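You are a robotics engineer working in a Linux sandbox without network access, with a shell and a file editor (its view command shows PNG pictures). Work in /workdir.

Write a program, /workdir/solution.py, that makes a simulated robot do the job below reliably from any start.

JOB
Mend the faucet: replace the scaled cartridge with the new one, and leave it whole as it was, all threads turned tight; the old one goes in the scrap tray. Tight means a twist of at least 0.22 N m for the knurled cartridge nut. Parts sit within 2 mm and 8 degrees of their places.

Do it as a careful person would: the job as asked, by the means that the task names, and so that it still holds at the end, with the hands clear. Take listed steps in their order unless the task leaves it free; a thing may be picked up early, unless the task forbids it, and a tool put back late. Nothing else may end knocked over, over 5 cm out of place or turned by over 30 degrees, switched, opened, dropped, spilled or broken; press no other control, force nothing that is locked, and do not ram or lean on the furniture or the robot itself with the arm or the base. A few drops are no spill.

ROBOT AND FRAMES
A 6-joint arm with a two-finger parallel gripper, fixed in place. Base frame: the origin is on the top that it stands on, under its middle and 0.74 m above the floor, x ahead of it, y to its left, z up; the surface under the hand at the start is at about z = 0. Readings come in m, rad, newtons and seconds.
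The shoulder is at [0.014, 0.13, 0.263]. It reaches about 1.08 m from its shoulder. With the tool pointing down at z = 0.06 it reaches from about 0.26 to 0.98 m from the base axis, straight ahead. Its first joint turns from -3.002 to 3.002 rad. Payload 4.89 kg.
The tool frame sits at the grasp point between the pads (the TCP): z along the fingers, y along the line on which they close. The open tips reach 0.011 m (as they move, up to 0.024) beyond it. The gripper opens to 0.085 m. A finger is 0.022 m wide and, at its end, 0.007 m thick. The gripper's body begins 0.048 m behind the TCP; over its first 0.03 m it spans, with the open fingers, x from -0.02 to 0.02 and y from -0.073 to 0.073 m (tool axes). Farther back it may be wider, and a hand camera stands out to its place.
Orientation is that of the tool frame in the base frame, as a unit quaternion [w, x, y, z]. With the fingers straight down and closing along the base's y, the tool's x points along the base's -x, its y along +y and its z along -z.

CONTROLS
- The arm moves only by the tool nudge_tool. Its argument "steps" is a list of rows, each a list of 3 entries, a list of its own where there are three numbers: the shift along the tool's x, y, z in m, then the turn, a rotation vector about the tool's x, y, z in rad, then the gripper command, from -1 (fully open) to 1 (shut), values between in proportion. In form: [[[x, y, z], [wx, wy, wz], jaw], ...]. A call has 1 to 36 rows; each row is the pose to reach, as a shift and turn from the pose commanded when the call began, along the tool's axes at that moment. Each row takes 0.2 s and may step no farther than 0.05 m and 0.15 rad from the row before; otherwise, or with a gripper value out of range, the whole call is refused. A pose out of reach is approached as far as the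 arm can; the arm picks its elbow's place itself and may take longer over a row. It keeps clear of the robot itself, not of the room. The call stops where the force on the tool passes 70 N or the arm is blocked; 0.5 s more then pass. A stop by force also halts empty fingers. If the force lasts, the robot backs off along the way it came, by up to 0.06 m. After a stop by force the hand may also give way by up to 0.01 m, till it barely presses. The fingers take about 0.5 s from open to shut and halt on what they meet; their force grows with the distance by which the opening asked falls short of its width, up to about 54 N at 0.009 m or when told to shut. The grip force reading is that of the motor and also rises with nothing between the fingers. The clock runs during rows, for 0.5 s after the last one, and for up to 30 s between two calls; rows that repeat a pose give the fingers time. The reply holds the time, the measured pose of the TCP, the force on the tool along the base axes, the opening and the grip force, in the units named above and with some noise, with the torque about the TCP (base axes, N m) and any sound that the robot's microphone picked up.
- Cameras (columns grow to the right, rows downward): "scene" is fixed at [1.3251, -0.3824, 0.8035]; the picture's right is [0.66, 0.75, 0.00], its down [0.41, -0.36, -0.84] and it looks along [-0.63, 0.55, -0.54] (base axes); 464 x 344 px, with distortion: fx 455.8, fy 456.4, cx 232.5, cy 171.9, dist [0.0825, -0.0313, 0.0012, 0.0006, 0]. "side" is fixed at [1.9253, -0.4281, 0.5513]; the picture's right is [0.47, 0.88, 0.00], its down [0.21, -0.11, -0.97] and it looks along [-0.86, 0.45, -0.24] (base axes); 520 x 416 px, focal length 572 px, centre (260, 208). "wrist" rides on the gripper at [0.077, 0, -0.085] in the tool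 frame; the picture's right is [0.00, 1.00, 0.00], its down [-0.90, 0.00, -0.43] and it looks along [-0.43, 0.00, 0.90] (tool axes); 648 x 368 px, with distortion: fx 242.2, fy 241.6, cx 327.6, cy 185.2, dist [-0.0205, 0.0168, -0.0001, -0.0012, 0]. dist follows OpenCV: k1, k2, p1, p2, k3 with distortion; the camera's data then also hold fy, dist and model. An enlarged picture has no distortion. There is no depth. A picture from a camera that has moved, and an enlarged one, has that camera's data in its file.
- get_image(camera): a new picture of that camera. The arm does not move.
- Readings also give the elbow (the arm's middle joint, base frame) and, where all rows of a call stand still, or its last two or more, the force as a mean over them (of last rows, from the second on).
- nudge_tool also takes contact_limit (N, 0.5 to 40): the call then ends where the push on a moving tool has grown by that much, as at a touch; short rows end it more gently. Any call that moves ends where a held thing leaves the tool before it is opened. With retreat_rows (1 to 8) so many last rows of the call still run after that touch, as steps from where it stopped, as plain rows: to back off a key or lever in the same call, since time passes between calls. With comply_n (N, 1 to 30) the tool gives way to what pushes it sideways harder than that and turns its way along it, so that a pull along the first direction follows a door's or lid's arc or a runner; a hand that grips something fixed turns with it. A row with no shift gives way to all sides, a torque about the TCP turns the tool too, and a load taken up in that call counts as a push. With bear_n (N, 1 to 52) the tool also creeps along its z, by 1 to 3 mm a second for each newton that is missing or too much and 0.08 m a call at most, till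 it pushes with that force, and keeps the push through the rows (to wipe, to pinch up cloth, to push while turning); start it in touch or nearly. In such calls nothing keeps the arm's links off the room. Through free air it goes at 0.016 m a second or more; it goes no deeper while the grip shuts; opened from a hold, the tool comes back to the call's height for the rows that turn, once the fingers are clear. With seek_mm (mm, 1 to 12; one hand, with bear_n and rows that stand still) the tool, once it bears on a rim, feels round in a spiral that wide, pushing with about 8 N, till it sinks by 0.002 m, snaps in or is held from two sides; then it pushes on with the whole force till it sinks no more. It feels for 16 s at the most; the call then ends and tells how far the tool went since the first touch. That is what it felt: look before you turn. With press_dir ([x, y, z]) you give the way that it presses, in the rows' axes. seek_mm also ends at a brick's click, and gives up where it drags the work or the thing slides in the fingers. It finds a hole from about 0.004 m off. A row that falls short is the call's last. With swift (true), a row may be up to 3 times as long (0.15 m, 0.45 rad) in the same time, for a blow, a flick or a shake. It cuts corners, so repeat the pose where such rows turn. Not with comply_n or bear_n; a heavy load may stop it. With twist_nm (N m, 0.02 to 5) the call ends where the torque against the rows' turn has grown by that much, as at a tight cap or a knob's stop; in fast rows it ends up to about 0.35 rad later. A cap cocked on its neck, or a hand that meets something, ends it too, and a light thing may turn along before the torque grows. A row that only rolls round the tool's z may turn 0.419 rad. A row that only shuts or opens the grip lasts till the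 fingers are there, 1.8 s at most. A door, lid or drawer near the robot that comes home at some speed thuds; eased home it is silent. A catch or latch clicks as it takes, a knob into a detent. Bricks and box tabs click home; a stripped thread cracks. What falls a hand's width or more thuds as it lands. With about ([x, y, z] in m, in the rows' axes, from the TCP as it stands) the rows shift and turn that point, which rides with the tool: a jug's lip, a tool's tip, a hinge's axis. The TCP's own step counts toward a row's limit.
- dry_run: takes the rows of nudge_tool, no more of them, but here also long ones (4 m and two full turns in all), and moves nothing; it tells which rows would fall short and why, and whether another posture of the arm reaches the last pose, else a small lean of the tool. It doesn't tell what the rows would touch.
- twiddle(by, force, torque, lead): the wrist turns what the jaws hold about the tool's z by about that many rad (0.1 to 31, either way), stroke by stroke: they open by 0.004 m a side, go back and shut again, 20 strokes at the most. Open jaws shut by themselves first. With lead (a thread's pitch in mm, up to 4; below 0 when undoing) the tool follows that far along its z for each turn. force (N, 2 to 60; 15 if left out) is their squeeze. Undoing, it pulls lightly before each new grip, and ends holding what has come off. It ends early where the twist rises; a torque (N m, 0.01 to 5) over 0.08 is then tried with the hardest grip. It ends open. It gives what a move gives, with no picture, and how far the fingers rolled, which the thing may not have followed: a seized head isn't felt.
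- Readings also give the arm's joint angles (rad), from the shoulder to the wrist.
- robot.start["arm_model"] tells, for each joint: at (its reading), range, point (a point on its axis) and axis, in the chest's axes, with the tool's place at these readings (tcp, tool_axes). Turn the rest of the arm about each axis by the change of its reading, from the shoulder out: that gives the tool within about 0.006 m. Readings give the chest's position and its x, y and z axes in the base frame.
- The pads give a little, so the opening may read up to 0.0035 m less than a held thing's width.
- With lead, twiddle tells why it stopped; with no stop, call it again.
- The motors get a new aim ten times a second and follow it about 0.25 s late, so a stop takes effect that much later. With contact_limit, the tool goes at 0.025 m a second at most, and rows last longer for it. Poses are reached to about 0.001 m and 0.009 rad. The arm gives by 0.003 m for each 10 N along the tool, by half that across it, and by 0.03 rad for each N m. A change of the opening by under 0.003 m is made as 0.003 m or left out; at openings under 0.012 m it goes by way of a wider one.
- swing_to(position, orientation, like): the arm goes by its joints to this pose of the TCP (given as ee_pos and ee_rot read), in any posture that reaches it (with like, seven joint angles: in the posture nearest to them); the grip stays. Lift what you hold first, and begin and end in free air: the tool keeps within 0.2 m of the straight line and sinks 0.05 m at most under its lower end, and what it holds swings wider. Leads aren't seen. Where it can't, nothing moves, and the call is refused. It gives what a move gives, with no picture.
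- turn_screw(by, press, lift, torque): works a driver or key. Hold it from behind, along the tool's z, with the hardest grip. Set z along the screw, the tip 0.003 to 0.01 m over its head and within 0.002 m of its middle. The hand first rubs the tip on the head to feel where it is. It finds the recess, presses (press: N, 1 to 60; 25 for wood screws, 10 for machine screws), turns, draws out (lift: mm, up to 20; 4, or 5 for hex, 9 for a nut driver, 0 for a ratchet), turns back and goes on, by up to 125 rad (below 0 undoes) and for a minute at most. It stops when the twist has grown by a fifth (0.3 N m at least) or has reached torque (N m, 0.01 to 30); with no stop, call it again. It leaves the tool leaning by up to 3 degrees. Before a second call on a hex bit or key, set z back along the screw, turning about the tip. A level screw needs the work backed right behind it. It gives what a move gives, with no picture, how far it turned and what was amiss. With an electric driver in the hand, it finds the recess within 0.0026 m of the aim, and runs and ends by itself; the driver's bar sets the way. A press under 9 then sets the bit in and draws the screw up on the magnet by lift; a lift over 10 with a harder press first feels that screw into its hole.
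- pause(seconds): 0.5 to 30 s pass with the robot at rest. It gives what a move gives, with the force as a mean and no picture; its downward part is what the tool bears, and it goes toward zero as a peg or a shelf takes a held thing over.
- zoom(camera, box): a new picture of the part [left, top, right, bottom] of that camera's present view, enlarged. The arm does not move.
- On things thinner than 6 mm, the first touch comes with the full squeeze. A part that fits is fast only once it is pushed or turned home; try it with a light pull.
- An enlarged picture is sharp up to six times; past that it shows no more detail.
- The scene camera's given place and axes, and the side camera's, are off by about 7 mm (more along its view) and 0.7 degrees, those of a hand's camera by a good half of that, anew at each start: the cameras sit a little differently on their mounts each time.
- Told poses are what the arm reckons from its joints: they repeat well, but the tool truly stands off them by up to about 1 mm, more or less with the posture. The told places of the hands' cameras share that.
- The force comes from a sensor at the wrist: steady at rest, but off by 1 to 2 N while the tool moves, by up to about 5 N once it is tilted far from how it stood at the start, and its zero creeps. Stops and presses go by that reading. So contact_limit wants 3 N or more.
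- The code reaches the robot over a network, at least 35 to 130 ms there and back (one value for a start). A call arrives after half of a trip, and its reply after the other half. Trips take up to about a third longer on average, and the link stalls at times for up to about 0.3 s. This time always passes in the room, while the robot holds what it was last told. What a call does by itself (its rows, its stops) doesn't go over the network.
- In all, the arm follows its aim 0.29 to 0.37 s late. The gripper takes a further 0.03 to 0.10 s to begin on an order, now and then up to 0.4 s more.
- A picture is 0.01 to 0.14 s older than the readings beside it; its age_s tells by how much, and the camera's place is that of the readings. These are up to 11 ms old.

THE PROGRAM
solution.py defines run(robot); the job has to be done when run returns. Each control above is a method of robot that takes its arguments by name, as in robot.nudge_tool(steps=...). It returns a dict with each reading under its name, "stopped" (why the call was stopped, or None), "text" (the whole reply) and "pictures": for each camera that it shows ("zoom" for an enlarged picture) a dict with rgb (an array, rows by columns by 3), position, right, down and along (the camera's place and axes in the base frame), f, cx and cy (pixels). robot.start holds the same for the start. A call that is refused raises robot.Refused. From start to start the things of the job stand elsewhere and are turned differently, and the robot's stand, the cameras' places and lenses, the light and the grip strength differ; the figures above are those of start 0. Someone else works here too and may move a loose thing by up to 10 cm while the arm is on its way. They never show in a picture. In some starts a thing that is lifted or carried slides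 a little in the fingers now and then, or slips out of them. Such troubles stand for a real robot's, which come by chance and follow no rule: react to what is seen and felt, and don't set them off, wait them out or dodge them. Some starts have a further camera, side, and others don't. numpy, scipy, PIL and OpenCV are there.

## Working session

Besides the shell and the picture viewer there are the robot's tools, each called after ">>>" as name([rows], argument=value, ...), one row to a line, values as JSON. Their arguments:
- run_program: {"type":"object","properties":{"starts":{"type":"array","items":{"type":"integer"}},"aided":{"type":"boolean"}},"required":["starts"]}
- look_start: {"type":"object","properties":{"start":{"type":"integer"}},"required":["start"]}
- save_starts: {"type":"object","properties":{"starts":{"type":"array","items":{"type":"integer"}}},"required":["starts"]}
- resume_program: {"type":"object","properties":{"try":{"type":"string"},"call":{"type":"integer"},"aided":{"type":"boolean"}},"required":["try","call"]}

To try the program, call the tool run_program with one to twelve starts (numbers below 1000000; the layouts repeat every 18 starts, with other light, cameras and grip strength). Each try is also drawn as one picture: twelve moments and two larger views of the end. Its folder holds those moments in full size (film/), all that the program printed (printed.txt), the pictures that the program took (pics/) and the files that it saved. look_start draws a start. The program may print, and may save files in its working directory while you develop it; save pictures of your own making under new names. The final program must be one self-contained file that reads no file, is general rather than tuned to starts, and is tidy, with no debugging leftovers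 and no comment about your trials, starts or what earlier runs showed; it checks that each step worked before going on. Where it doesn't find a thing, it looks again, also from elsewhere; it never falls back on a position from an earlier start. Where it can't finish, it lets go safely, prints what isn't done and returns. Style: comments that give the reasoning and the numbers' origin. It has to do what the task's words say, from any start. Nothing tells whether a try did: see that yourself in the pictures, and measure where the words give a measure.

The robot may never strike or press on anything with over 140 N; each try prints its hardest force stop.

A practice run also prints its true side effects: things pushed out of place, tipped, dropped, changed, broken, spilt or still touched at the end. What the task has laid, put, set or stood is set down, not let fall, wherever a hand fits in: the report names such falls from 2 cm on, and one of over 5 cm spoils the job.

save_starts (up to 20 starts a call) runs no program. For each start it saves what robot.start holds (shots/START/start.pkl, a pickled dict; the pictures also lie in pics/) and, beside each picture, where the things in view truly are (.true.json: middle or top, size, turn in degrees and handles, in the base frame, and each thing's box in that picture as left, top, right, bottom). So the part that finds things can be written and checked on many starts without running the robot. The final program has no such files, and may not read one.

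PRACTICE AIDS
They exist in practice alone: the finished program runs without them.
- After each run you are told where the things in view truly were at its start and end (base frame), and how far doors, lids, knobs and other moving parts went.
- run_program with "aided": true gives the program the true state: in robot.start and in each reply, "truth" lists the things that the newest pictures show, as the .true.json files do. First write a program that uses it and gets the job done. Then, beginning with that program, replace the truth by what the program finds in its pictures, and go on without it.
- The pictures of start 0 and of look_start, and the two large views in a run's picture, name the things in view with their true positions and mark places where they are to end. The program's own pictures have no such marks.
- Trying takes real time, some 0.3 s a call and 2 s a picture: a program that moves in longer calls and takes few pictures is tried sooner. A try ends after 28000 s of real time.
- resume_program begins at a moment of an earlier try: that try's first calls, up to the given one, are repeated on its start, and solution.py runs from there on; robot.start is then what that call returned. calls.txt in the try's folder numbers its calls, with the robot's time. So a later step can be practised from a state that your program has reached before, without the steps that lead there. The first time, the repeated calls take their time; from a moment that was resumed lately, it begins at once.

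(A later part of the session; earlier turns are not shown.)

```bash
cd /workdir; cat src/v0.py; cat src/e5.py
```

```text
import numpy as np, cv2
class View:
    """A picture with the pose of its camera; projects base-frame points to pixels and back."""
    def __init__(self, pic):
        self.rgb = np.asarray(pic['rgb'])
        self.pos = np.array(pic['position'], float)
        u, _, vt = np.linalg.svd(np.column_stack([pic['right'], pic['down'], pic['along']]))
        self.axes = u @ vt
        self.f = np.array([pic['f'], pic.get('fy', pic['f'])], float)
        self.c = np.array([pic['cx'], pic['cy']], float)
        self.dist = np.array(pic.get('dist', np.zeros(5)), float)
    def project(self, points):
        v = (np.asarray(points, float) - self.pos) @ self.axes
        z = np.maximum(v[..., 2], 1e-4)
        x, y = np.clip(v[..., 0] / z, -2, 2), np.clip(v[..., 1] / z, -2, 2)
        k1, k2, p1, p2, k3 = self.dist
        r2 = x * x + y * y
        g = 1 + r2 * (k1 + r2 * (k2 + r2 * k3))
        g = np.maximum(g, .8)
        return np.stack([x * g + 2 * p1 * x * y + p2 * (r2 + 2 * x * x),
                         y * g + p1 * (r2 + 2 * y * y) + 2 * p2 * x * y], -1) * self.f + self.c
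    def top(self, centre, half, z, res, angle=0.):
        s = np.arange(-half, half + res / 2, res)
        a, b = np.meshgrid(s, s)
        co, si = np.cos(angle), np.sin(angle)
        P = np.stack([centre[0] + a * co - b * si, centre[1] + a * si + b * co, np.full_like(a, z)], -1)
        uv = self.project(P).astype(np.float32)
        h, w = self.rgb.shape[:2]
        ok = (uv[..., 0] >= 0) & (uv[..., 0] <= w - 1) & (uv[..., 1] >= 0) & (uv[..., 1] <= h - 1)
        return cv2.remap(self.rgb.astype(np.float32), uv[..., 0], uv[..., 1], cv2.INTER_LINEAR), ok, P
def find_rect(feat, ok, res, size, gap, clip, step=3, span=180):
    """feat is higher outside than inside"""
    n = feat.shape[0]; best = (-1e9,)
    a, b = int(round(size[0] / 2 / res)), int(round(size[1] / 2 / res))
    feat = cv2.GaussianBlur(feat, (0, 0), .8); okf=ok.astype(np.float32)
    for deg in np.arange(0, span, step):
        M = cv2.getRotationMatrix2D(((n - 1) / 2, (n - 1) / 2), deg, 1)
        f = cv2.warpAffine(feat, M, (n, n)); o = cv2.warpAffine(okf, M, (n, n)) > .99
        def across(ax): return np.clip((np.roll(f, -gap, ax) - np.roll(f, gap, ax)) / clip, -1, 1) * (np.roll(o, -gap-1, ax) & np.roll(o, gap+1, ax))
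        gx = cv2.blur(across(1), (1, 2 * b + 1),borderType=cv2.BORDER_CONSTANT); gy = cv2.blur(across(0), (2 * a + 1, 1),borderType=cv2.BORDER_CONSTANT)
        s = (np.roll(gx, -a, 1) - np.roll(gx, a, 1) + np.roll(gy, -b, 0) - np.roll(gy, b, 0)) / 4
        j, i = np.unravel_index(s.argmax(), s.shape)
        if s[j, i] > best[0]:
            best = (s[j, i], cv2.invertAffineTransform(M) @ [i, j, 1], np.radians(deg))
    return best[0], (best[1] - (n - 1) / 2) * res, best[2]
def run(robot):
    a=Arm(robot); T={}; rec=[]
    def tr(r):
        t=r.get('truth') or []
        now={x['name']:x for x in (t['things'] if isinstance(t,dict) else t)}
        for n,x in now.items():
            if n in T and 'centre' in x and n in ('new cartridge','scrap tray','mixer faucet body') and np.linalg.norm(np.subtract(x['centre'],T[n]['centre']))>.0015: print('MOVED',n,T[n]['centre'],x['centre'],x['yaw'],x['tilt'])
        T.update(now); return now
    tr(robot.start)
    def snap(tag,P=None,size=None,name=None):
        if P is None: r=robot.get_image(camera='wrist'); pic=r['pictures']['wrist']
        else:
            pos=a.pos+a.R@[0.077,0,-0.085]; ax=a.R@np.array([[0,1,0],[-.902,0,-.431],[-.431,0,.902]]).T
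            v=ax.T@(np.array(P)-pos); u=327.6+242*v[0]/v[2]; w=185.2+242*v[1]/v[2]; h=max(31,242*size/v[2]/2)
            r=robot.zoom(camera='wrist',box=[int(max(0,u-h*1.75)),int(max(0,w-h)),int(min(648,u+h*1.75)),int(min(368,w+h))]); pic=r['pictures']['zoom']
        now=tr(r)
        rec.append(dict(tag=tag,pic=pic,pos=a.pos,R=a.R,gap=a.gap,truth=now,rkeys={k:r[k] for k in ('ee_pos','ee_rot') if k in r}))
        pickle.dump(rec[-1],open(f'rec{len(rec):03d}.pkl','wb'))
        if name:
            x=now.get(name); print('SNAP',tag,name,x and ((a.R.T@(np.array(x['centre'])-a.pos)*1000).round(1),x['yaw'],x['tilt']))
    v=View(robot.start['pictures']['scene']); c=np.array([.3,0]); im,ok,P=v.top(c,1.0,.012,.005); L=np.log(im+8)
    sc,bp,ba=find_rect(L[...,0]-L[...,2],ok,.005,(.48,.28),2,.12); bp=at(bp+c,0)
    az=ba+np.pi/2
    az=min((az,az+np.pi),key=lambda z:abs(a.wrist(bp,z)))
    a.travel(at(bp-.04*unit(az),.36),az,.36); snap('over')
    a.travel(at(bp+.04*unit(az),.36),az+np.pi,.36); snap('over')
    def fa():
        t=T['mixer faucet body']; y=np.radians(t['yaw']); 
        for n in ('knurled cartridge nut','faucet sleeve'):
            if n in T and np.linalg.norm(np.array(T[n]['centre'])-at(np.array(t['centre'])+.0325*unit(y+np.pi/2),.105))<.003: return at(T[n]['centre'],0),y
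        return at(np.array(t['centre'])+.0325*unit(y+np.pi/2),0),y
    c,yaw=fa(); sp=yaw-np.pi/2
    okaz=lambda p,z:abs(a.wrist(p,z))<2.95
    base=a.shoulder(c)+np.pi
    for q,z,off in ((-2.4,.30,0),(-.8,.20,0),(.8,.30,0),(2.4,.20,0),(1.6,.22,.07),(-1.6,.22,.07)):
        A=base-q; a.travel(at(c-off*unit(A),z),A,z); snap('cal',at(c,.14),.09)
    c,yaw=fa(); sp=yaw-np.pi/2
    parked={}
    def posts():
        c,yaw=fa(); sp=yaw-np.pi/2
        L=[(*c[:2],.15,.026),(*c[:2],.026,.075)]+[(*(c+k*unit(sp))[:2],.09,.02) for k in (.04,.07,.1)]
        L+=[(*T['new cartridge']['centre'][:2],.07,.02),(*T['mixer scrap']['top'][:2],.034,.064),(*T['mixer scrap']['top'][:2],.075,.02),(0,0,.14,.2)]
        for n,(p,z) in parked.items():
            L+=[(*p[:2],.045,.025)]
            if n=='lever': L+=[(*(p+k*unit(z))[:2],.04,.012) for k in (.035,.055,.07)]
        for s in (-1,1):
            for k in np.arange(-.26,.27,.04):
                for o in (.02,.06,.1): L.append((*(bp+k*unit(ba)+s*(.14+o+.02)*unit(ba+np.pi/2))[:2],o*1.6+.02,.02))
        return np.array(L)
    def spot(w,z,extra=(),keep=None):
        g=np.array([bp+i*unit(ba)+j*unit(ba+np.pi/2) for i in np.arange(-.2,.201,.01) for j in np.arange(-.1,.101,.01)])
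        g=g[np.hypot(g[:,0],g[:,1])>.33]
        D=np.array(list(hand_discs(w))+[(0,0,-.03,.03)]+list(extra)); P=posts(); best=(-9,)
        for A in np.arange(0,6.28,np.pi/6)+a.az:
            s=np.minimum(clearance(D,g,A,z,P),.035)-.05*np.linalg.norm(g-fa()[0],axis=1)-.001*abs(wrap(A-a.az))-np.array([not okaz(p,A) for p in g])
            if s.max()>best[0]: best=(s.max(),g[s.argmax()],A)
        print('SPOT',best); return best[1:]
    def setdown(p,A,z,w,name):
        a.travel(at(p,z+.02),A,.19); snap('low '+name,a.pos-.005*UP,.09,name)
        a.move(at(p,z-.008),step=.005,contact_limit=3); a.grip(w); a.move(at(p,z+.055)); snap('parked '+name,at(p,z-.005),.08,name)
    def held(name,tag='held'): snap(tag+' '+name,a.pos-.015*UP+.012*unit(a.az),.10,name)
    LV,SL,NU,OC,NC='mixer faucet lever','faucet sleeve','knurled cartridge nut','scaled cartridge','new cartridge'
    gz=sp if okaz(c,sp) else sp+np.pi; flip=1 if gz==sp else -1
    a.opening=.06; a.travel(at(c,.2),gz,.2); snap('on '+LV,at(c,.14),.07,LV); c,_=fa()
    a.move(at(c,.149)); a.grip(0); a.shift(.012,step=.003); a.travel(at(c-.03*unit(gz),.19),gz,.19); held(LV)
    pL,aL=spot(.06,.037,[(flip*k,0,-.012,.012) for k in (.035,.055,.07)]); setdown(pL,aL,.037,.06,LV); parked['lever']=(pL,aL+(flip<0)*np.pi)
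    a.travel(at(c,.17),gz,.19); snap('on '+SL,at(c,.12),.07,SL); c,_=fa()
    a.move(at(c,.115)); a.grip(0); a.shift(.012,step=.003); a.travel(at(c-.03*unit(gz),.18),gz,.18); held(SL)
    pS,aS=spot(.06,.039); setdown(pS,aS,.039,.06,SL); parked['sleeve']=(pS,0)
    a.opening=.052; a.travel(at(c,.17),base-2.9,.19); snap('on '+NU,at(c,.115),.07,NU); c,_=fa()
    a.move(at(c,.118))
    for i in range(6):
        a.grip(0); a.shift(.001); a.roll(-2.9-a.joints[-1])
        if i>=3:
            a.shift(.0025)
            if a.force[2]>-3: break
            a.shift(-.0025)
        a.grip(.05); a.roll(2.9-a.joints[-1])
    a.travel(at(c-.03*unit(a.az),.18),a.az,.18); held(NU)
    pN,aN=spot(.055,.036); setdown(pN,aN,.036,.055,NU); parked['nut']=(pN,0)
    c,yaw=fa(); gz=min((yaw+k*np.pi/2 for k in range(4)),key=lambda z:abs(a.wrist(c,z)-a.joints[-1])+9*(not okaz(c,z)))
    a.opening=.04; a.travel(at(c,.175),gz,.19); snap('on '+OC,at(c,.12),.06,OC)
    c=at(np.array(T[OC]['centre'])-.0015*unit(yaw),0)
    a.move(at(c,.145)); a.grip(0); a.travel(at(c-.03*unit(gz),.195),gz,.195); held(OC)
    def bestaz(p,z,w,opts): return max((x for x in opts if okaz(p,x)),key=lambda x:min(.03,clearance(hand_discs(w),p,x,z,np.array([q for q in posts() if np.hypot(q[0]-p[0],q[1]-p[1])>.01])))-.001*abs(wrap(x-a.az)))
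    p=at(T['mixer scrap']['top'],0); A=bestaz(p,.083,.04,a.az+np.arange(12)*np.pi/6)
    a.travel(at(p-.06*unit(A),.2),A,.2); snap('tray'); p=at(T['mixer scrap']['top'],0)
    setdown(p,A,.083,.04,OC)
    def nc():
        t=T[NC]; ky=np.radians(t['yaw']); return at(np.array(t['centre'])-0.0015*unit(ky),0),ky
    p,ky=nc(); A=bestaz(p,.079,.04,ky+np.arange(4)*np.pi/2)
    a.opening=.06
    a.travel(at(p-.077*unit(A),.12),A,.19) if clearance(hand_discs(.06),p-.077*unit(A),A,.12,posts())>.01 else a.travel(at(p-.077*unit(A),.19),A,.19)
    snap('top '+NC,at(p,.05),.07,NC); p,ky=nc()
    if T[NC]['tilt']>10: return
    A=bestaz(p,.079,.04,[x for x in ky+np.arange(4)*np.pi/2 if okaz(c,x-ky+yaw)])
    a.travel(at(p,.115),A,a.pos[2]); snap('on '+NC,at(p,.05),.07,NC); p,ky2=nc(); A+=wrap(ky2-ky); ky=ky2
    a.opening=.03; a.move(at(p,.079),down(A)); a.grip(0); a.move(at(p,.1)); held(NC,'lifted')
    A=A-ky+yaw; a.travel(at(c-.03*unit(A),.19),A,.19); held(NC)
    def put(name,z0,z1,lim,off=0):
        x=T[name]; d=at(np.array(x['centre'])-off-a.pos,0); c,_=fa()
        a.move(at(c-d,a.pos[2])); a.move(at(c-d,z0)); a.move(at(c-d,z1),step=.004,contact_limit=lim)
    put(NC,.175,.14,5,.0015*unit(yaw)); snap('put',at(c,.12),.07,NC)
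    if a.pos[2]>.148: a.move(at(a.aim,.14),step=.004,contact_limit=15)
    a.grip(.04); a.move(at(c,.175)); snap('seated '+NC,at(c,.12),.06,NC)
    def fetch(name,p,A,z,w,off=0):
        a.opening=w; a.travel(at(p,z+.055),A,.19); snap('fetch '+name,at(p,z-.005),.08,name)
        x=T[name]; p=at(x['centre'],0)
        if name==LV: A=np.radians(x['yaw'])-flip*np.pi/2; p=p-.0285*flip*unit(A)
        a.move(at(p,z),down(A)); a.grip(0); a.move(at(p,z+.02)); held(name,'lifted')
    fetch(NU,pN,aN,.036,.055); A=base+2.9; a.travel(at(c-.03*unit(A),.18),A,.19); held(NU)
    put(NU,.145,.11,4); snap('put',at(c,.115),.07,NU)
    for i in range(6):
        if i: a.grip(.05); a.roll(-2.9-a.joints[-1]); a.grip(0)
        a.shift(-.002 if i==0 else -.0014)
        if not a.roll(2.9-a.joints[-1],step=.4 if i<3 else .12,twist_nm=.25): break
    for i in range(12):
        a.roll(.04,step=.02)
        if a.torque[2]>.42: break
    a.grip(.06); a.move(at(c,.17)); snap('seated '+NU,at(c,.115),.07,NU)
    fetch(SL,pS,aS,.039,.06); A=aS if okaz(c,aS) else aS+.5; a.travel(at(c-.03*unit(A),.18),A,.19); held(SL)
    put(SL,.15,.105,8)
    if 'snap' not in a.text: a.shift(-.012,step=.003,contact_limit=25)
    a.grip(.06); a.move(at(c,.17)); snap('seated '+SL,at(c,.12),.07,SL)
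    fetch(LV,pL,aL,.037,.06); c,yaw=fa(); A=yaw-flip*np.pi/2; a.travel(at(c-.035*unit(A+np.pi/2)-.02*unit(A),.195),A,.195); held(LV)
    put(LV,.168,.14,10,.0285*flip*unit(A))
    if 'snap' not in a.text: a.move(at(a.aim,.135),step=.003,contact_limit=25)
    if 'snap' not in a.text: a.move(at(a.aim,.13),step=.003,contact_limit=40)
    a.grip(.06); a.move(at(c,.2)); snap('seated '+LV,at(c,.14),.07,LV)
```

```bash
cd /workdir; for s in 2 8 15; do echo "=== $s"; grep -E "SNAP|MOVED|left the tool|heard" runs/014_start$s/printed.txt | cut -c1-260; done
```

```text
=== 2
SNAP on mixer faucet lever mixer faucet lever (array([28.5,  0.5, 63.2]), 25.0, 0)
  rows t=28.3 p=364.2 152.1 160.9 d=0.2 0.0 -0.3 az=-64.9 q7=-1.95 F=0.4 -0.2 -1.3 T=0.07 0.06 0.00 gap=0.042 heard: pop
SNAP held mixer faucet lever mixer faucet lever (array([28.4,  0.4, 12. ]), 25.0, 0)
SNAP low mixer faucet lever mixer faucet lever (array([29.2, -0.4, 12.7]), 115.0, 0)
SNAP parked mixer faucet lever mixer faucet lever (array([29.1, -0.8, 66.7]), 115.0, 0)
SNAP on faucet sleeve faucet sleeve (array([-0.1,  0.5, 65.5]), 25.0, 0)
  rows t=48.3 p=364.0 151.6 126.8 d=0.1 -0.2 -0.3 az=-65.0 q7=-1.95 F=0.2 -0.1 -0.6 T=0.04 0.02 0.00 gap=0.0456 heard: pop
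SNAP held faucet sleeve faucet sleeve (array([-1.6, -0.3,  4.9]), 25.0, 2)
SNAP low faucet sleeve faucet sleeve (array([-1.7,  0.2, -0.8]), -5.0, 3)
SNAP parked faucet sleeve faucet sleeve (array([-0.2,  0.1, 64.4]), -5.0, 0)
SNAP on knurled cartridge nut knurled cartridge nut (array([-0. , -0.1, 66.6]), 25.0, 0)
SNAP held knurled cartridge nut knurled cartridge nut (array([ 0.3, -0.6, 12.5]), -87.0, 0)
  stop t=114.3 p=496.4 56.2 190.3 d=0.0 0.0 0.0 az=-70.5 q7=-2.09 F=0.1 0.2 0.1 T=-0.01 0.02 0.03 gap=0.0 heard: thud stopped in row 8: the held thing left the tool; the commanded pose is now the measured one
SNAP low knurled cartridge nut knurled cartridge nut (array([-40.3, -13.7, 158.4]), -43.0, 90)
SNAP parked knurled cartridge nut knurled cartridge nut (array([-40.1, -14.3,  59. ]), -43.0, 90)
SNAP on scaled cartridge scaled cartridge (array([-1. , -2.2, 68. ]), 25.0, 0)
SNAP held scaled cartridge scaled cartridge (array([ 0.9, -1.3, 38.8]), 25.0, 0)
SNAP low scaled cartridge scaled cartridge (array([ 0.6, -1.6, 38.4]), 25.0, 0)
SNAP parked scaled cartridge scaled cartridge (array([ 1.4, -1.8, 93.1]), 25.0, 0)
SNAP top new cartridge new cartridge (array([77. ,  1.5, 78.9]), 104.0, 0)
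SNAP on new cartridge new cartridge (array([-0.1,  1.4, 74.2]), 104.0, 0)
MOVED new cartridge [0.616, 0.183, 0.041] [0.616, 0.183, 0.062] 104.0 0
SNAP lifted new cartridge new cartridge (array([ 0.2,  1.6, 37.8]), 104.0, 0)
MOVED new cartridge [0.616, 0.183, 0.062] [0.377, 0.126, 0.148] 25.0 0
SNAP held new cartridge new cartridge (array([ 0.6,  1.6, 41.7]), 25.0, 0)
MOVED new cartridge [0.377, 0.126, 0.148] [0.366, 0.152, 0.129] 25.0 0
SNAP put new cartridge (array([ 0. ,  1.7, 41. ]), 25.0, 0)
MOVED new cartridge [0.366, 0.152, 0.129] [0.366, 0.152, 0.107] 25.0 0
SNAP seated new cartridge new cartridge (array([-1.7,  1.6, 67.9]), 25.0, 0)
SNAP fetch knurled cartridge nut knurled cartridge nut (array([ 14.3, -40.1,  59.2]), -43.0, 90)
  stop t=170.5 p=495.5 99.7 55.1 d=0.0 0.0 0.0 az=19.1 q7=2.73 F=0.0 -0.2 -0.5 T=0.04 0.01 0.00 gap=0.0356 stopped in row 1: the held thing left the tool; the commanded pose is now the measured one
SNAP lifted knurled cartridge nut knurled cartridge nut (array([ -1.4, -18.9,  24. ]), -173.0, 90)
SNAP held knurled cartridge nut knurled cartridge nut (array([159.2,  11.4, 149.5]), -169.0, 90)
=== 8
SNAP on mixer faucet lever mixer faucet lever (array([29. ,  0.7, 63.4]), 42.0, 0)
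  rows t=27.2 p=396.4 253.6 160.5 d=-0.6 -0.3 -0.3 az=-48.0 q7=-1.98 F=0.4 0.4 -1.5 T=-0.06 0.05 -0.01 gap=0.0421 heard: pop
SNAP held mixer faucet lever mixer faucet lever (array([28.8, -0.3, 12.2]), 42.0, 0)
SNAP low mixer faucet lever mixer faucet lever (array([28.7,  1.2, 13.2]), -79.0, 2)
SNAP parked mixer faucet lever mixer faucet lever (array([28.9, -0.1, 67.2]), -79.0, 0)
SNAP on faucet sleeve faucet sleeve (array([ 0.5,  0.3, 64.4]), 42.0, 0)
  rows t=43.7 p=396.7 253.8 127.0 d=-0.3 -0.2 -0.0 az=-48.0 q7=-1.98 F=0.5 0.4 -1.0 T=-0.06 0.05 -0.01 gap=0.0459 heard: pop
SNAP held faucet sleeve faucet sleeve (array([ 0.4,  0.7, 10.7]), 42.0, 0)
SNAP low faucet sleeve faucet sleeve (array([ 0.7, -0. , 10.4]), -18.0, 0)
SNAP parked faucet sleeve faucet sleeve (array([ 0.6,  0.5, 65.7]), -18.0, 0)
SNAP on knurled cartridge nut knurled cartridge nut (array([ 0.1,  0.1, 65.6]), 42.0, 0)
SNAP held knurled cartridge nut knurled cartridge nut (array([-1.2, -0.4, 12.8]), -70.0, 0)
SNAP low knurled cartridge nut knurled cartridge nut (array([-0.2, -0.1, 12.1]), 24.0, 0)
SNAP parked knurled cartridge nut knurled cartridge nut (array([ 0.1, -0.1, 67.2]), 25.0, 0)
SNAP on scaled cartridge scaled cartridge (array([-0.4,  2.2, 68.2]), 42.0, 0)
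SNAP held scaled cartridge scaled cartridge (array([-0.,  2., 38.]), 42.0, 0)
SNAP low scaled cartridge scaled cartridge (array([ 0.1,  1.5, 37.9]), 42.0, 0)
SNAP parked scaled cartridge scaled cartridge (array([ 0.1,  1.6, 93.1]), 42.0, 0)
SNAP top new cartridge new cartridge (array([78.2,  0.2, 78.2]), 173.0, 0)
SNAP on new cartridge new cartridge (array([ 1.7,  0.6, 74.3]), 173.0, 0)
MOVED new cartridge [0.556, 0.296, 0.041] [0.556, 0.296, 0.061] 173.0 0
SNAP lifted new cartridge new cartridge (array([ 0.8,  0. , 38.7]), 173.0, 0)
MOVED new cartridge [0.556, 0.296, 0.061] [0.375, 0.234, 0.151] 42.0 0
SNAP held new cartridge new cartridge (array([ 0.5, -0.5, 38.5]), 42.0, 0)
MOVED new cartridge [0.375, 0.234, 0.151] [0.398, 0.255, 0.107] 42.0 0
SNAP put new cartridge (array([ 0.9, -0.3, 38.2]), 42.0, 0)
SNAP seated new cartridge new cartridge (array([ 1.4, -0.4, 67.6]), 42.0, 0)
SNAP fetch knurled cartridge nut knurled cartridge nut (array([ 0.1, -0.1, 66.7]), 25.0, 0)
SNAP lifted knurled cartridge nut knurled cartridge nut (array([-0.1, -0.1, 13.1]), 25.0, 0)
SNAP held knurled cartridge nut knurled cartridge nut (array([-0.6, -0.3, 13.5]), -66.0, 0)
SNAP put knurled cartridge nut (array([-1. , -0.4, 12.4]), -65.0, 0)
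SNAP seated knurled cartridge nut knurled cartridge nut (array([ 0.1,  1.1, 66.9]), -73.0, 0)
SNAP fetch faucet sleeve faucet sleeve (array([ 0.9,  0.9, 64.9]), -18.0, 0)
SNAP lifted faucet sleeve faucet sleeve (array([-0.4,  0.5, 15. ]), -18.0, 0)
SNAP held faucet sleeve faucet sleeve (array([-0.6, -0.2, 15.3]), -18.0, 0)
  stop t=225.9 p=396.3 252.7 119.7 d=0.6 -0.8 0.0 az=-107.9 q7=-0.94 F=-0.1 -0.2 0.4 T=-0.10 -0.06 -0.01 gap=0.0459 heard: snap TOUCH
SNAP seated faucet sleeve faucet sleeve (array([-0.2,  0.9, 65.4]), -18.0, 0)
SNAP fetch mixer faucet lever mixer faucet lever (array([28. , -0.3, 67.4]), -79.0, 0)
SNAP lifted mixer faucet lever mixer faucet lever (array([27.8,  0.2, 12.2]), -79.0, 0)
SNAP held mixer faucet lever mixer faucet lever (array([28.1,  0.7, 14. ]), 41.0, 3)
SNAP seated mixer faucet lever mixer faucet lever (array([30.7, -0.5, 61.2]), 43.0, 11)
=== 15
SNAP on mixer faucet lever mixer faucet lever (array([27.7,  0.3, 63. ]), -64.0, 0)
  rows t=30.2 p=221.0 -486.3 161.6 d=0.1 -0.2 0.6 az=-154.1 q7=-1.97 F=0.1 -0.4 -1.1 T=0.07 0.01 -0.02 gap=0.042 heard: pop
SNAP held mixer faucet lever mixer faucet lever (array([28.4,  1. , 12.2]), -64.0, 0)
SNAP low mixer faucet lever mixer faucet lever (array([28.4,  0.5, 12.8]), -94.0, 0)
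SNAP parked mixer faucet lever mixer faucet lever (array([27.7,  0.6, 66.4]), -94.0, 0)
SNAP on faucet sleeve faucet sleeve (array([-0.7, -0.6, 65.4]), -64.0, 0)
  rows t=46.2 p=220.9 -486.1 127.7 d=-0.1 0.0 0.5 az=-154.0 q7=-1.97 F=0.1 -0.3 -0.4 T=0.05 0.02 0.00 gap=0.046 heard: pop
SNAP held faucet sleeve faucet sleeve (array([-0.4,  0.9, 11.4]), -64.0, 0)
SNAP low faucet sleeve faucet sleeve (array([-0. ,  0.4, 11.1]), -124.0, 0)
SNAP parked faucet sleeve faucet sleeve (array([ 0.4,  0.9, 64.6]), -124.0, 0)
SNAP on knurled cartridge nut knurled cartridge nut (array([ 0. ,  0.4, 66.2]), -64.0, 0)
SNAP held knurled cartridge nut knurled cartridge nut (array([-0.5,  0.7, 13.1]), -175.0, 0)
SNAP low knurled cartridge nut knurled cartridge nut (array([-0.7, -0.7, 12.8]), -115.0, 0)
SNAP parked knurled cartridge nut knurled cartridge nut (array([ 0.1, -0.6, 67.2]), -115.0, 0)
SNAP on scaled cartridge scaled cartridge (array([ 1.1, -0.1, 68.1]), -64.0, 0)
SNAP held scaled cartridge scaled cartridge (array([ 1.5,  0.2, 37.4]), -64.0, 0)
SNAP low scaled cartridge scaled cartridge (array([ 1.5, -0.2, 37.4]), -64.0, 0)
SNAP parked scaled cartridge scaled cartridge (array([ 1.7, -0.1, 92.7]), -64.0, 0)
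SNAP top new cartridge new cartridge (array([78.5,  0.1, 79. ]), -152.0, 0)
SNAP on new cartridge new cartridge (array([ 1.3,  0.1, 74. ]), -152.0, 0)
MOVED new cartridge [0.293, -0.65, 0.041] [0.292, -0.65, 0.062] -152.0 0
SNAP lifted new cartridge new cartridge (array([ 2.2,  0.4, 37.9]), -152.0, 0)
MOVED new cartridge [0.292, -0.65, 0.062] [0.21, -0.46, 0.151] -64.0 0
SNAP held new cartridge new cartridge (array([ 1.7, -0.5, 38.7]), -64.0, 0)
MOVED new cartridge [0.21, -0.46, 0.151] [0.222, -0.487, 0.107] -64.0 0
SNAP put new cartridge (array([ 1.5, -0.6, 38.3]), -64.0, 0)
SNAP seated new cartridge new cartridge (array([ 1.8,  0.3, 68.2]), -64.0, 0)
SNAP fetch knurled cartridge nut knurled cartridge nut (array([-11.6,  28.8,  67.1]), -110.0, 0)
  stop t=164.0 p=162.7 -351.5 37.5 d=0.0 0.0 0.0 az=-40.9 q7=2.19 F=0.2 0.3 1.5 T=0.04 -0.06 0.00 gap=0.0345 stopped in row 1: the held thing left the tool; the commanded pose is now the measured one
SNAP lifted knurled cartridge nut knurled cartridge nut (array([-0.3,  6.9, 14.3]), -100.0, 2)
  stop t=166.5 p=169.4 -361.5 188.8 d=0.0 0.0 0.0 az=-38.4 q7=2.17 F=0.2 0.0 0.2 T=-0.01 0.04 -0.03 gap=0.0293 stopped in row 4: the held thing left the tool; the commanded pose is now the measured one
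SNAP held knurled cartridge nut knurled cartridge nut (array([ -7.4,  16.4, 164.8]), -103.0, 0)
SNAP put knurled cartridge nut (array([-131.8,  -32.9,  109.4]), -103.0, 0)
MOVED mixer faucet body [0.192, -0.5, 0.057] [0.196, -0.494, 0.057] -69.0 0
MOVED new cartridge [0.222, -0.487, 0.107] [0.227, -0.484, 0.107] -74.0 0
SNAP seated knurled cartridge nut knurled cartridge nut None
SNAP fetch faucet sleeve faucet sleeve (array([ 4. ,  0.8, 64.4]), -124.0, 0)
SNAP lifted faucet sleeve faucet sleeve (array([ 3. , -0.1,  9.6]), -124.0, 0)
SNAP held faucet sleeve faucet sleeve (array([ 3.3, -0.2, 10.3]), -124.0, 1)
  stop t=212.8 p=229.1 -484.9 114.6 d=-0.0 -0.8 -0.0 az=146.5 q7=-0.92 F=-0.3 -0.6 -2.3 T=-0.03 -0.03 -0.02 gap=0.046 heard: snap TOUCH
SNAP seated faucet sleeve faucet sleeve (array([-3.5,  5.6, 66. ]), -124.0, 0)
SNAP fetch mixer faucet lever mixer faucet lever (array([27.8, -0.4, 67.9]), -94.0, 0)
SNAP lifted mixer faucet lever mixer faucet lever (array([29.1,  0.5, 12.1]), -94.0, 0)
SNAP held mixer faucet lever mixer faucet lever (array([28.7,  0.3, 11.9]), -69.0, 0)
  stop t=230.5 p=227.0 -482.9 149.6 d=-0.2 0.3 0.0 az=-158.9 q7=-1.87 F=-1.2 0.8 -0.7 T=0.08 0.03 -0.02 gap=0.042 heard: snap TOUCH
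SNAP seated mixer faucet lever mixer faucet lever (array([29.1,  0.4, 63.5]), -69.0, 0)
```

```bash
cd /workdir; grep -H MOVED runs/014*/printed.txt runs/013*/printed.txt | cut -c1-200; ls runs/014_start2
```

```text
runs/014_start10/printed.txt:MOVED new cartridge [0.314, -0.227, 0.041] [0.314, -0.228, 0.062] -114.0 0
runs/014_start10/printed.txt:MOVED new cartridge [0.314, -0.228, 0.062] [0.278, -0.54, 0.151] 106.0 0
runs/014_start10/printed.txt:MOVED new cartridge [0.278, -0.54, 0.151] [0.308, -0.53, 0.107] 106.0 0
runs/014_start12/printed.txt:MOVED new cartridge [0.188, -0.375, 0.041] [0.188, -0.375, 0.063] -43.0 0
runs/014_start12/printed.txt:MOVED new cartridge [0.188, -0.375, 0.063] [0.267, -0.521, 0.152] 116.0 0
runs/014_start12/printed.txt:MOVED new cartridge [0.267, -0.521, 0.152] [0.293, -0.509, 0.107] 116.0 0
runs/014_start14/printed.txt:MOVED new cartridge [0.378, -0.489, 0.041] [0.379, -0.489, 0.062] 89.0 0
runs/014_start14/printed.txt:MOVED new cartridge [0.379, -0.489, 0.062] [0.322, -0.469, 0.151] -99.0 0
runs/014_start14/printed.txt:MOVED new cartridge [0.322, -0.469, 0.151] [0.293, -0.464, 0.107] -99.0 0
runs/014_start15/printed.txt:MOVED new cartridge [0.293, -0.65, 0.041] [0.292, -0.65, 0.062] -152.0 0
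runs/014_start15/printed.txt:MOVED new cartridge [0.292, -0.65, 0.062] [0.21, -0.46, 0.151] -64.0 0
runs/014_start15/printed.txt:MOVED new cartridge [0.21, -0.46, 0.151] [0.222, -0.487, 0.107] -64.0 0
runs/014_start15/printed.txt:MOVED mixer faucet body [0.192, -0.5, 0.057] [0.196, -0.494, 0.057] -69.0 0
runs/014_start15/printed.txt:MOVED new cartridge [0.222, -0.487, 0.107] [0.227, -0.484, 0.107] -74.0 0
runs/014_start2/printed.txt:MOVED new cartridge [0.616, 0.183, 0.041] [0.616, 0.183, 0.062] 104.0 0
runs/014_start2/printed.txt:MOVED new cartridge [0.616, 0.183, 0.062] [0.377, 0.126, 0.148] 25.0 0
runs/014_start2/printed.txt:MOVED new cartridge [0.377, 0.126, 0.148] [0.366, 0.152, 0.129] 25.0 0
runs/014_start2/printed.txt:MOVED new cartridge [0.366, 0.152, 0.129] [0.366, 0.152, 0.107] 25.0 0
runs/014_start3/printed.txt:MOVED new cartridge [0.645, 0.324, 0.041] [0.645, 0.324, 0.062] 168.0 0
runs/014_start3/printed.txt:MOVED new cartridge [0.645, 0.324, 0.062] [0.443, 0.334, 0.151] -55.0 0
runs/014_start3/printed.txt:MOVED new cartridge [0.443, 0.334, 0.151] [0.418, 0.316, 0.107] -55.0 0
runs/014_start4/printed.txt:MOVED new cartridge [0.635, 0.197, 0.041] [0.635, 0.197, 0.062] 81.0 0
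runs/014_start4/printed.txt:MOVED new cartridge [0.635, 0.197, 0.062] [0.443, 0.216, 0.152] -8.0 0
runs/014_start4/printed.txt:MOVED new cartridge [0.443, 0.216, 0.152] [0.413, 0.22, 0.107] -8.0 0
runs/014_start5/printed.txt:MOVED new cartridge [0.473, 0.383, 0.041] [0.472, 0.383, 0.062] -6.0 0
runs/014_start5/printed.txt:MOVED new cartridge [0.472, 0.383, 0.062] [0.445, 0.252, 0.152] -49.0 0
runs/014_start5/printed.txt:MOVED new cartridge [0.445, 0.252, 0.152] [0.423, 0.232, 0.107] -49.0 0
runs/014_start6/printed.txt:MOVED new cartridge [0.666, 0.202, 0.041] [0.666, 0.202, 0.062] 71.0 0
runs/014_start6/printed.txt:MOVED new cartridge [0.666, 0.202, 0.062] [0.383, 0.141, 0.152] -5.0 0
runs/014_start6/printed.txt:MOVED new cartridge [0.383, 0.141, 0.152] [0.386, 0.171, 0.107] -4.0 0
runs/014_start7/printed.txt:MOVED new cartridge [0.594, 0.375, 0.041] [0.594, 0.375, 0.062] -91.0 0
runs/014_start7/printed.txt:MOVED new cartridge [0.594, 0.375, 0.062] [0.459, 0.336, 0.152] 8.0 0
runs/014_start7/printed.txt:MOVED new cartridge [0.459, 0.336, 0.152] [0.464, 0.305, 0.107] 8.0 0
runs/014_start8/printed.txt:MOVED new cartridge [0.556, 0.296, 0.041] [0.556, 0.296, 0.061] 173.0 0
runs/014_start8/printed.txt:MOVED new cartridge [0.556, 0.296, 0.061] [0.375, 0.234, 0.151] 42.0 0
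runs/014_start8/printed.txt:MOVED new cartridge [0.375, 0.234, 0.151] [0.398, 0.255, 0.107] 42.0 0
runs/014_start9/printed.txt:MOVED new cartridge [0.452, 0.303, 0.041] [0.451, 0.303, 0.062] 91.0 0
runs/014_start9/printed.txt:MOVED new cartridge [0.451, 0.303, 0.062] [0.443, 0.153, 0.152] -18.0 0
runs/014_start9/printed.txt:MOVED new cartridge [0.443, 0.153, 0.152] [0.415, 0.161, 0.107] -18.0 0
runs/013_start0/printed.txt:MOVED new cartridge [0.721, 0.41, 0.041] [0.721, 0.409, 0.062] 87.0 0
runs/013_start0/printed.txt:MOVED new cartridge [0.721, 0.409, 0.062] [0.551, 0.331, 0.152] -6.0 0
runs/013_start0/printed.txt:MOVED new cartridge [0.551, 0.331, 0.152] [0.522, 0.334, 0.107] -6.0 0
calls.txt
film
film.png
pics
printed.txt
rec001.pkl
rec002.pkl
rec003.pkl
rec004.pkl
rec005.pkl
rec006.pkl
rec007.pkl
rec008.pkl
rec009.pkl
rec010.pkl
rec011.pkl
rec012.pkl
rec013.pkl
rec014.pkl
rec015.pkl
rec016.pkl
rec017.pkl
rec018.pkl
rec019.pkl
rec020.pkl
rec021.pkl
rec022.pkl
rec023.pkl
rec024.pkl
rec025.pkl
rec026.pkl
rec027.pkl
rec028.pkl
rec029.pkl
rec030.pkl
rec031.pkl
rec032.pkl
rec033.pkl
rec034.pkl
solution.py
```

```bash
cd /workdir; grep -n -A14 -B6 "SNAP fetch knurled" runs/014_start15/printed.txt | cut -c1-220; grep SPOT runs/014_start15/printed.txt; echo; grep -n -A3 -B6 "heard: thud" runs/014_start2/printed.txt | cut -c1-220; echo;  tail -12 runs/014_start8/printed.txt | cut -c1-220; python3 - <<'E'
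import pickle,glob
for f in sorted(glob.glob('runs/014_start15/rec*.pkl')):
    r=pickle.load(open(f,'rb')); t=r['truth']
    print(f[-7:-4],r['tag'],{k[:9]:(v.get('centre') or v.get('top')) for k,v in t.items() if k in('knurled cartridge nut','faucet sleeve','mixer faucet lever')})
E
```

```text
96-MOVED new cartridge [0.21, -0.46, 0.151] [0.222, -0.487, 0.107] -64.0 0
97-SNAP put new cartridge (array([ 1.5, -0.6, 38.3]), -64.0, 0)
98-  rows t=157.6 p=220.0 -485.7 145.4 d=-0.5 -0.0 0.1 az=-64.1 q7=2.75 F=0.2 -0.3 0.8 T=0.08 0.03 0.01 gap=0.04
99-  rows t=158.7 p=221.4 -485.4 175.2 d=0.0 0.2 0.1 az=-64.2 q7=2.75 F=0.1 -0.8 -0.5 T=0.12 0.03 0.00 gap=0.04
100-SNAP seated new cartridge new cartridge (array([ 1.8,  0.3, 68.2]), -64.0, 0)
101-  rows t=161.2 p=190.7 -336.8 91.1 d=-0.2 0.2 0.1 az=-40.6 q7=2.27 F=0.2 0.0 0.7 T=0.00 0.03 0.01 gap=0.0549
102:SNAP fetch knurled cartridge nut knurled cartridge nut (array([-11.6,  28.8,  67.1]), -110.0, 0)
103-  rows t=162.5 p=162.2 -353.6 40.2 d=-0.6 -1.8 2.9 az=-40.6 q7=2.19 F=-1.6 -3.1 11.8 T=-0.18 0.04 0.02 gap=0.0592
104-  stop t=164.0 p=162.7 -351.5 37.5 d=0.0 0.0 0.0 az=-40.9 q7=2.19 F=0.2 0.3 1.5 T=0.04 -0.06 0.00 gap=0.0345 stopped in row 1: the held thing left the tool; the commanded pose is now the measured one
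105-  rows t=164.9 p=162.8 -351.0 55.3 d=-0.1 0.0 -0.5 az=-40.9 q7=2.19 F=0.4 -0.1 -1.1 T=0.04 0.05 -0.02 gap=0.0335
106-SNAP lifted knurled cartridge nut knurled cartridge nut (array([-0.3,  6.9, 14.3]), -100.0, 2)
107-  stop t=166.5 p=169.4 -361.5 188.8 d=0.0 0.0 0.0 az=-38.4 q7=2.17 F=0.2 0.0 0.2 T=-0.01 0.04 -0.03 gap=0.0293 stopped in row 4: the held thing left the tool; the commanded pose is now the measured one
108-SNAP held knurled cartridge nut knurled cartridge nut (array([ -7.4,  16.4, 164.8]), -103.0, 0)
109-  rows t=167.9 p=236.9 -477.3 188.2 d=0.2 -0.0 -0.4 az=-38.4 q7=2.33 F=0.0 0.0 0.1 T=0.01 0.00 0.02 gap=0.0293
110-  rows t=168.9 p=235.9 -477.2 145.2 d=-0.5 0.0 0.1 az=-38.4 q7=2.33 F=0.3 -0.1 0.6 T=0.04 0.04 0.02 gap=0.0293
111-  stop t=170.6 p=236.4 -477.6 133.9 d=-0.1 -0.4 -0.0 az=-38.4 q7=2.33 F=0.4 0.1 0.5 T=-0.01 0.06 0.00 gap=0.0293 TOUCH
112-SNAP put knurled cartridge nut (array([-131.8,  -32.9,  109.4]), -103.0, 0)
113-  rows t=171.6 p=236.5 -477.7 134.1 d=0.0 -0.5 2.2 az=-38.4 q7=2.33 F=0.9 1.0 5.0 T=-0.03 0.11 -0.01 gap=0.0293
114-  rows t=172.8 p=236.8 -477.0 132.3 d=0.3 0.2 0.4 az=-71.2 q7=2.90 F=0.2 0.0 0.8 T=0.00 0.03 0.00 gap=0.0293
115-  rows t=174.0 p=239.2 -476.6 133.4 d=2.7 0.6 1.5 az=-71.2 q7=2.91 F=7.1 1.4 2.2 T=0.06 0.07 0.03 gap=0.0532
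116-  rows t=177.7 p=236.5 -477.4 132.4 d=0.0 -0.2 0.5 az=-98.4 q7=-2.91 F=0.1 -0.3 0.8 T=0.08 0.05 -0.01 gap=0.0501
SPOT (np.float64(0.026270892864467602), array([ 0.3375, -0.3704,  0.    ]), np.float64(3.0711386707068096))
SPOT (np.float64(0.025300177250888012), array([ 0.1523, -0.6448,  0.    ]), np.float64(2.548259258460234))
SPOT (np.float64(0.026366831954651528), array([ 0.1909, -0.3371,  0.    ]), np.float64(-0.7095424392280656))

56-  rows t=104.4 p=363.7 151.8 121.0 d=-0.1 -0.3 -1.0 az=17.4 q7=2.89 F=1.2 -0.3 -3.8 T=0.06 0.02 0.01 gap=0.04
57-  rows t=108.1 p=364.2 152.2 123.1 d=0.4 0.1 1.1 az=-10.6 q7=-2.89 F=-0.1 -0.5 -0.7 T=0.03 0.02 0.03 gap=0.04
58-  rows t=110.0 p=364.1 152.4 124.3 d=0.3 0.3 -0.2 az=-10.6 q7=-2.89 F=0.5 -0.2 -0.5 T=0.03 0.06 0.02 gap=0.04
59-  rows t=111.5 p=334.6 157.5 180.5 d=0.1 -0.0 0.3 az=-10.7 q7=-2.87 F=0.3 -0.3 -0.9 T=0.07 0.02 0.01 gap=0.04
60-SNAP held knurled cartridge nut knurled cartridge nut (array([ 0.3, -0.6, 12.5]), -87.0, 0)
61-SPOT (np.float64(0.01733739415351869), array([0.4962, 0.0561, 0.    ]), np.float64(0.3370615725057182))
62:  stop t=114.3 p=496.4 56.2 190.3 d=0.0 0.0 0.0 az=-70.5 q7=-2.09 F=0.1 0.2 0.1 T=-0.01 0.02 0.03 gap=0.0 heard: thud stopped in row 8: the held thing left the tool; the commanded pose is now the measured one
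63-SNAP low knurled cartridge nut knurled cartridge nut (array([-40.3, -13.7, 158.4]), -43.0, 90)
64-  stop t=121.7 p=495.6 56.4 35.8 d=-0.6 0.3 0.0 az=-70.5 q7=-2.10 F=0.0 -0.1 0.8 T=0.05 0.10 0.01 gap=0.0 TOUCH
65-  rows t=123.0 p=495.7 56.4 36.1 d=-0.5 0.3 0.3 az=-70.5 q7=-2.10 F=0.2 0.1 -0.3 T=0.00 0.01 0.01 gap=0.0548

  rows t=234.7 p=254.3 254.2 57.2 d=-0.5 -0.2 0.1 az=-169.0 q7=0.30 F=0.1 0.4 -1.0 T=-0.05 0.02 -0.01 gap=0.0421
SNAP lifted mixer faucet lever mixer faucet lever (array([27.8,  0.2, 12.2]), -79.0, 0)
  rows t=238.1 p=356.8 245.4 195.1 d=0.1 -0.0 0.1 az=-48.0 q7=-1.97 F=-0.1 0.2 -1.2 T=-0.02 -0.02 0.00 gap=0.0421
SNAP held mixer faucet lever mixer faucet lever (array([28.1,  0.7, 14. ]), 41.0, 3)
  rows t=239.0 p=396.9 254.6 194.7 d=0.0 0.3 -0.3 az=-48.1 q7=-1.98 F=0.2 0.5 -0.8 T=-0.06 0.03 -0.01 gap=0.0421
  rows t=239.9 p=396.6 253.9 168.4 d=-0.2 -0.2 0.3 az=-48.1 q7=-1.98 F=0.0 0.2 -0.2 T=-0.02 -0.01 0.01 gap=0.0421
  stop t=241.5 p=397.5 253.4 160.1 d=0.7 -0.8 -0.0 az=-48.1 q7=-1.98 F=-0.2 -0.2 0.3 T=-0.04 -0.07 0.00 gap=0.0421 TOUCH
  stop t=243.2 p=397.5 253.3 158.4 d=0.7 -0.9 0.0 az=-48.1 q7=-1.97 F=0.3 0.2 -0.4 T=-0.04 0.02 -0.01 gap=0.0421 TOUCH
  stop t=246.1 p=397.3 254.0 143.2 d=0.5 -0.2 0.0 az=-48.1 q7=-1.98 F=-0.5 0.1 2.2 T=-0.08 0.00 0.00 gap=0.0416 TOUCH
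  rows t=247.2 p=397.3 253.8 142.2 d=0.5 -0.4 -1.0 az=-48.1 q7=-1.98 F=0.1 0.7 0.0 T=-0.10 0.01 0.00 gap=0.0605
  rows t=248.3 p=396.3 254.5 200.3 d=0.2 0.4 0.2 az=-48.1 q7=-1.98 F=-0.2 0.3 -0.2 T=-0.04 -0.02 0.00 gap=0.0605
SNAP seated mixer faucet lever mixer faucet lever (array([30.7, -0.5, 61.2]), 43.0, 11)
001 over {'faucet sl': [0.221, -0.486, 0.105], 'mixer fau': [0.196, -0.498, 0.137]}
002 over {'faucet sl': [0.221, -0.486, 0.105], 'mixer fau': [0.196, -0.498, 0.137]}
003 cal {'faucet sl': [0.221, -0.486, 0.105], 'mixer fau': [0.196, -0.498, 0.137]}
004 cal {'faucet sl': [0.221, -0.486, 0.105], 'mixer fau': [0.196, -0.498, 0.137]}
005 cal {'faucet sl': [0.221, -0.486, 0.105], 'mixer fau': [0.196, -0.498, 0.137]}
006 cal {'faucet sl': [0.221, -0.486, 0.105], 'mixer fau': [0.196, -0.498, 0.137]}
007 cal {'faucet sl': [0.221, -0.486, 0.105], 'mixer fau': [0.196, -0.498, 0.137]}
008 cal {'faucet sl': [0.221, -0.486, 0.105], 'mixer fau': [0.196, -0.498, 0.137]}
009 on mixer faucet lever {'faucet sl': [0.221, -0.486, 0.105], 'mixer fau': [0.196, -0.498, 0.137]}
010 held mixer faucet lever {'faucet sl': [0.221, -0.486, 0.105], 'mixer fau': [0.222, -0.484, 0.178]}
011 low mixer faucet lever {'faucet sl': [0.221, -0.486, 0.105], 'mixer fau': [0.309, -0.368, 0.044]}
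012 parked mixer faucet lever {'faucet sl': [0.221, -0.486, 0.105], 'mixer fau': [0.309, -0.368, 0.025]}
013 on faucet sleeve {'knurled c': [0.221, -0.486, 0.104], 'faucet sl': [0.221, -0.486, 0.105], 'mixer fau': [0.309, -0.368, 0.025]}
014 held faucet sleeve {'knurled c': [0.221, -0.486, 0.104], 'faucet sl': [0.248, -0.472, 0.169], 'mixer fau': [0.309, -0.368, 0.025]}
015 low faucet sleeve {'faucet sl': [0.153, -0.644, 0.048], 'mixer fau': [0.309, -0.368, 0.025]}
016 parked faucet sleeve {'faucet sl': [0.153, -0.644, 0.029], 'mixer fau': [0.309, -0.368, 0.025]}
017 on knurled cartridge nut {'knurled c': [0.221, -0.486, 0.104], 'faucet sl': [0.153, -0.644, 0.029], 'mixer fau': [0.309, -0.368, 0.025]}
018 held knurled cartridge nut {'knurled c': [0.226, -0.456, 0.167], 'faucet sl': [0.153, -0.644, 0.029], 'mixer fau': [0.309, -0.368, 0.025]}
019 low knurled cartridge nut {'knurled c': [0.19, -0.336, 0.044], 'faucet sl': [0.153, -0.644, 0.029], 'mixer fau': [0.309, -0.368, 0.025]}
020 parked knurled cartridge nut {'knurled c': [0.191, -0.337, 0.024], 'faucet sl': [0.153, -0.644, 0.029], 'mixer fau': [0.309, -0.368, 0.025]}
021 on scaled cartridge {'faucet sl': [0.153, -0.644, 0.029], 'mixer fau': [0.309, -0.368, 0.025]}
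022 held scaled cartridge {'knurled c': [0.191, -0.337, 0.024], 'faucet sl': [0.153, -0.644, 0.029], 'mixer fau': [0.309, -0.368, 0.025]}
023 tray {'knurled c': [0.191, -0.337, 0.024], 'faucet sl': [0.153, -0.644, 0.029], 'mixer fau': [0.309, -0.368, 0.025]}
024 low scaled cartridge {'faucet sl': [0.153, -0.644, 0.029], 'mixer fau': [0.309, -0.368, 0.025]}
025 parked scaled cartridge {'faucet sl': [0.153, -0.644, 0.029], 'mixer fau': [0.309, -0.368, 0.025]}
026 top new cartridge {'faucet sl': [0.153, -0.644, 0.029], 'mixer fau': [0.309, -0.368, 0.025]}
027 on new cartridge {'faucet sl': [0.153, -0.644, 0.029], 'mixer fau': [0.309, -0.368, 0.025]}
028 lifted new cartridge {'faucet sl': [0.153, -0.644, 0.029], 'mixer fau': [0.309, -0.368, 0.025]}
029 held new cartridge {'knurled c': [0.191, -0.337, 0.024], 'faucet sl': [0.153, -0.644, 0.029], 'mixer fau': [0.309, -0.368, 0.025]}
030 put {'knurled c': [0.191, -0.337, 0.024], 'faucet sl': [0.153, -0.644, 0.029], 'mixer fau': [0.309, -0.368, 0.025]}
031 seated new cartridge {'faucet sl': [0.153, -0.644, 0.029], 'mixer fau': [0.309, -0.368, 0.025]}
032 fetch knurled cartridge nut {'knurled c': [0.163, -0.351, 0.024], 'faucet sl': [0.153, -0.644, 0.029], 'mixer fau': [0.309, -0.368, 0.025]}
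033 lifted knurled cartridge nut {'knurled c': [0.158, -0.356, 0.041], 'faucet sl': [0.153, -0.644, 0.029], 'mixer fau': [0.309, -0.368, 0.025]}
034 held knurled cartridge nut {'knurled c': [0.154, -0.37, 0.024], 'faucet sl': [0.153, -0.644, 0.029], 'mixer fau': [0.309, -0.368, 0.025]}
035 put {'knurled c': [0.154, -0.37, 0.024], 'faucet sl': [0.153, -0.644, 0.029], 'mixer fau': [0.309, -0.368, 0.025]}
036 seated knurled cartridge nut {'faucet sl': [0.153, -0.644, 0.029], 'mixer fau': [0.309, -0.368, 0.025]}
037 fetch faucet sleeve {'faucet sl': [0.153, -0.644, 0.029], 'mixer fau': [0.309, -0.368, 0.025]}
038 lifted faucet sleeve {'faucet sl': [0.152, -0.643, 0.049], 'mixer fau': [0.309, -0.368, 0.025]}
039 held faucet sleeve {'faucet sl': [0.243, -0.5, 0.17], 'mixer fau': [0.309, -0.368, 0.025]}
040 seated faucet sleeve {'faucet sl': [0.227, -0.483, 0.105], 'mixer fau': [0.309, -0.368, 0.025]}
041 fetch mixer faucet lever {'faucet sl': [0.227, -0.483, 0.105], 'mixer fau': [0.309, -0.368, 0.025]}
042 lifted mixer faucet lever {'faucet sl': [0.227, -0.483, 0.105], 'mixer fau': [0.308, -0.368, 0.045]}
043 held mixer faucet lever {'knurled c': [0.154, -0.37, 0.024], 'faucet sl': [0.227, -0.483, 0.105], 'mixer fau': [0.206, -0.453, 0.183]}
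044 seated mixer faucet lever {'faucet sl': [0.227, -0.483, 0.105], 'mixer fau': [0.2, -0.493, 0.137]}
```

```bash
cd /workdir; cat > tools/recs.py <<'E'
import pickle,glob,numpy as np,cv2,sys
def recs(run):
    return [dict(pickle.load(open(f,'rb')),file=f) for f in sorted(glob.glob(run+'/rec*.pkl'))]
RUNS=['runs/013_start0']+[f'runs/014_start{k}' for k in (2,3,4,5,6,7,8,9,10,12,14,15)]
def sheet(ims,ncols,w,out,labels=None):
    T=[]
    for i,im in enumerate(ims):
        im=np.ascontiguousarray(np.clip(im,0,255).astype(np.uint8)); h=int(round(w*ims[0].shape[0]/ims[0].shape[1]))
        s=min(w/im.shape[1],h/im.shape[0]); im=cv2.resize(im,None,fx=s,fy=s,interpolation=cv2.INTER_AREA if s<1 else cv2.INTER_CUBIC)
        t=np.zeros((h,w,3),np.uint8); t[:im.shape[0],:im.shape[1]]=im[:h,:w]
        if labels: cv2.putText(t,str(labels[i]),(3,13),cv2.FONT_HERSHEY_SIMPLEX,.45,(255,255,0),1)
        T.append(t)
    while len(T)%ncols: T.append(T[0]*0)
    cv2.imwrite(out,np.vstack([np.hstack(T[i:i+ncols]) for i in range(0,len(T),ncols)])[...,::-1])
if __name__=='__main__':
    tag,k=sys.argv[1],int(sys.argv[2])
    ims=[];L=[]
    for run in RUNS[:12] if len(sys.argv)<4 else [RUNS[int(i)] for i in sys.argv[3].split(',')]:
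        r=[x for x in recs(run) if x['tag']==tag]
        if len(r)>k: ims.append(r[k]['pic']['rgb']);L.append(run[5:])
    print([i.shape for i in ims][:2]); sheet(ims,3,500,'view/a.png',L)
E
python3 tools/recs.py over 0
```

```text
[(368, 648, 3), (368, 648, 3)]
```

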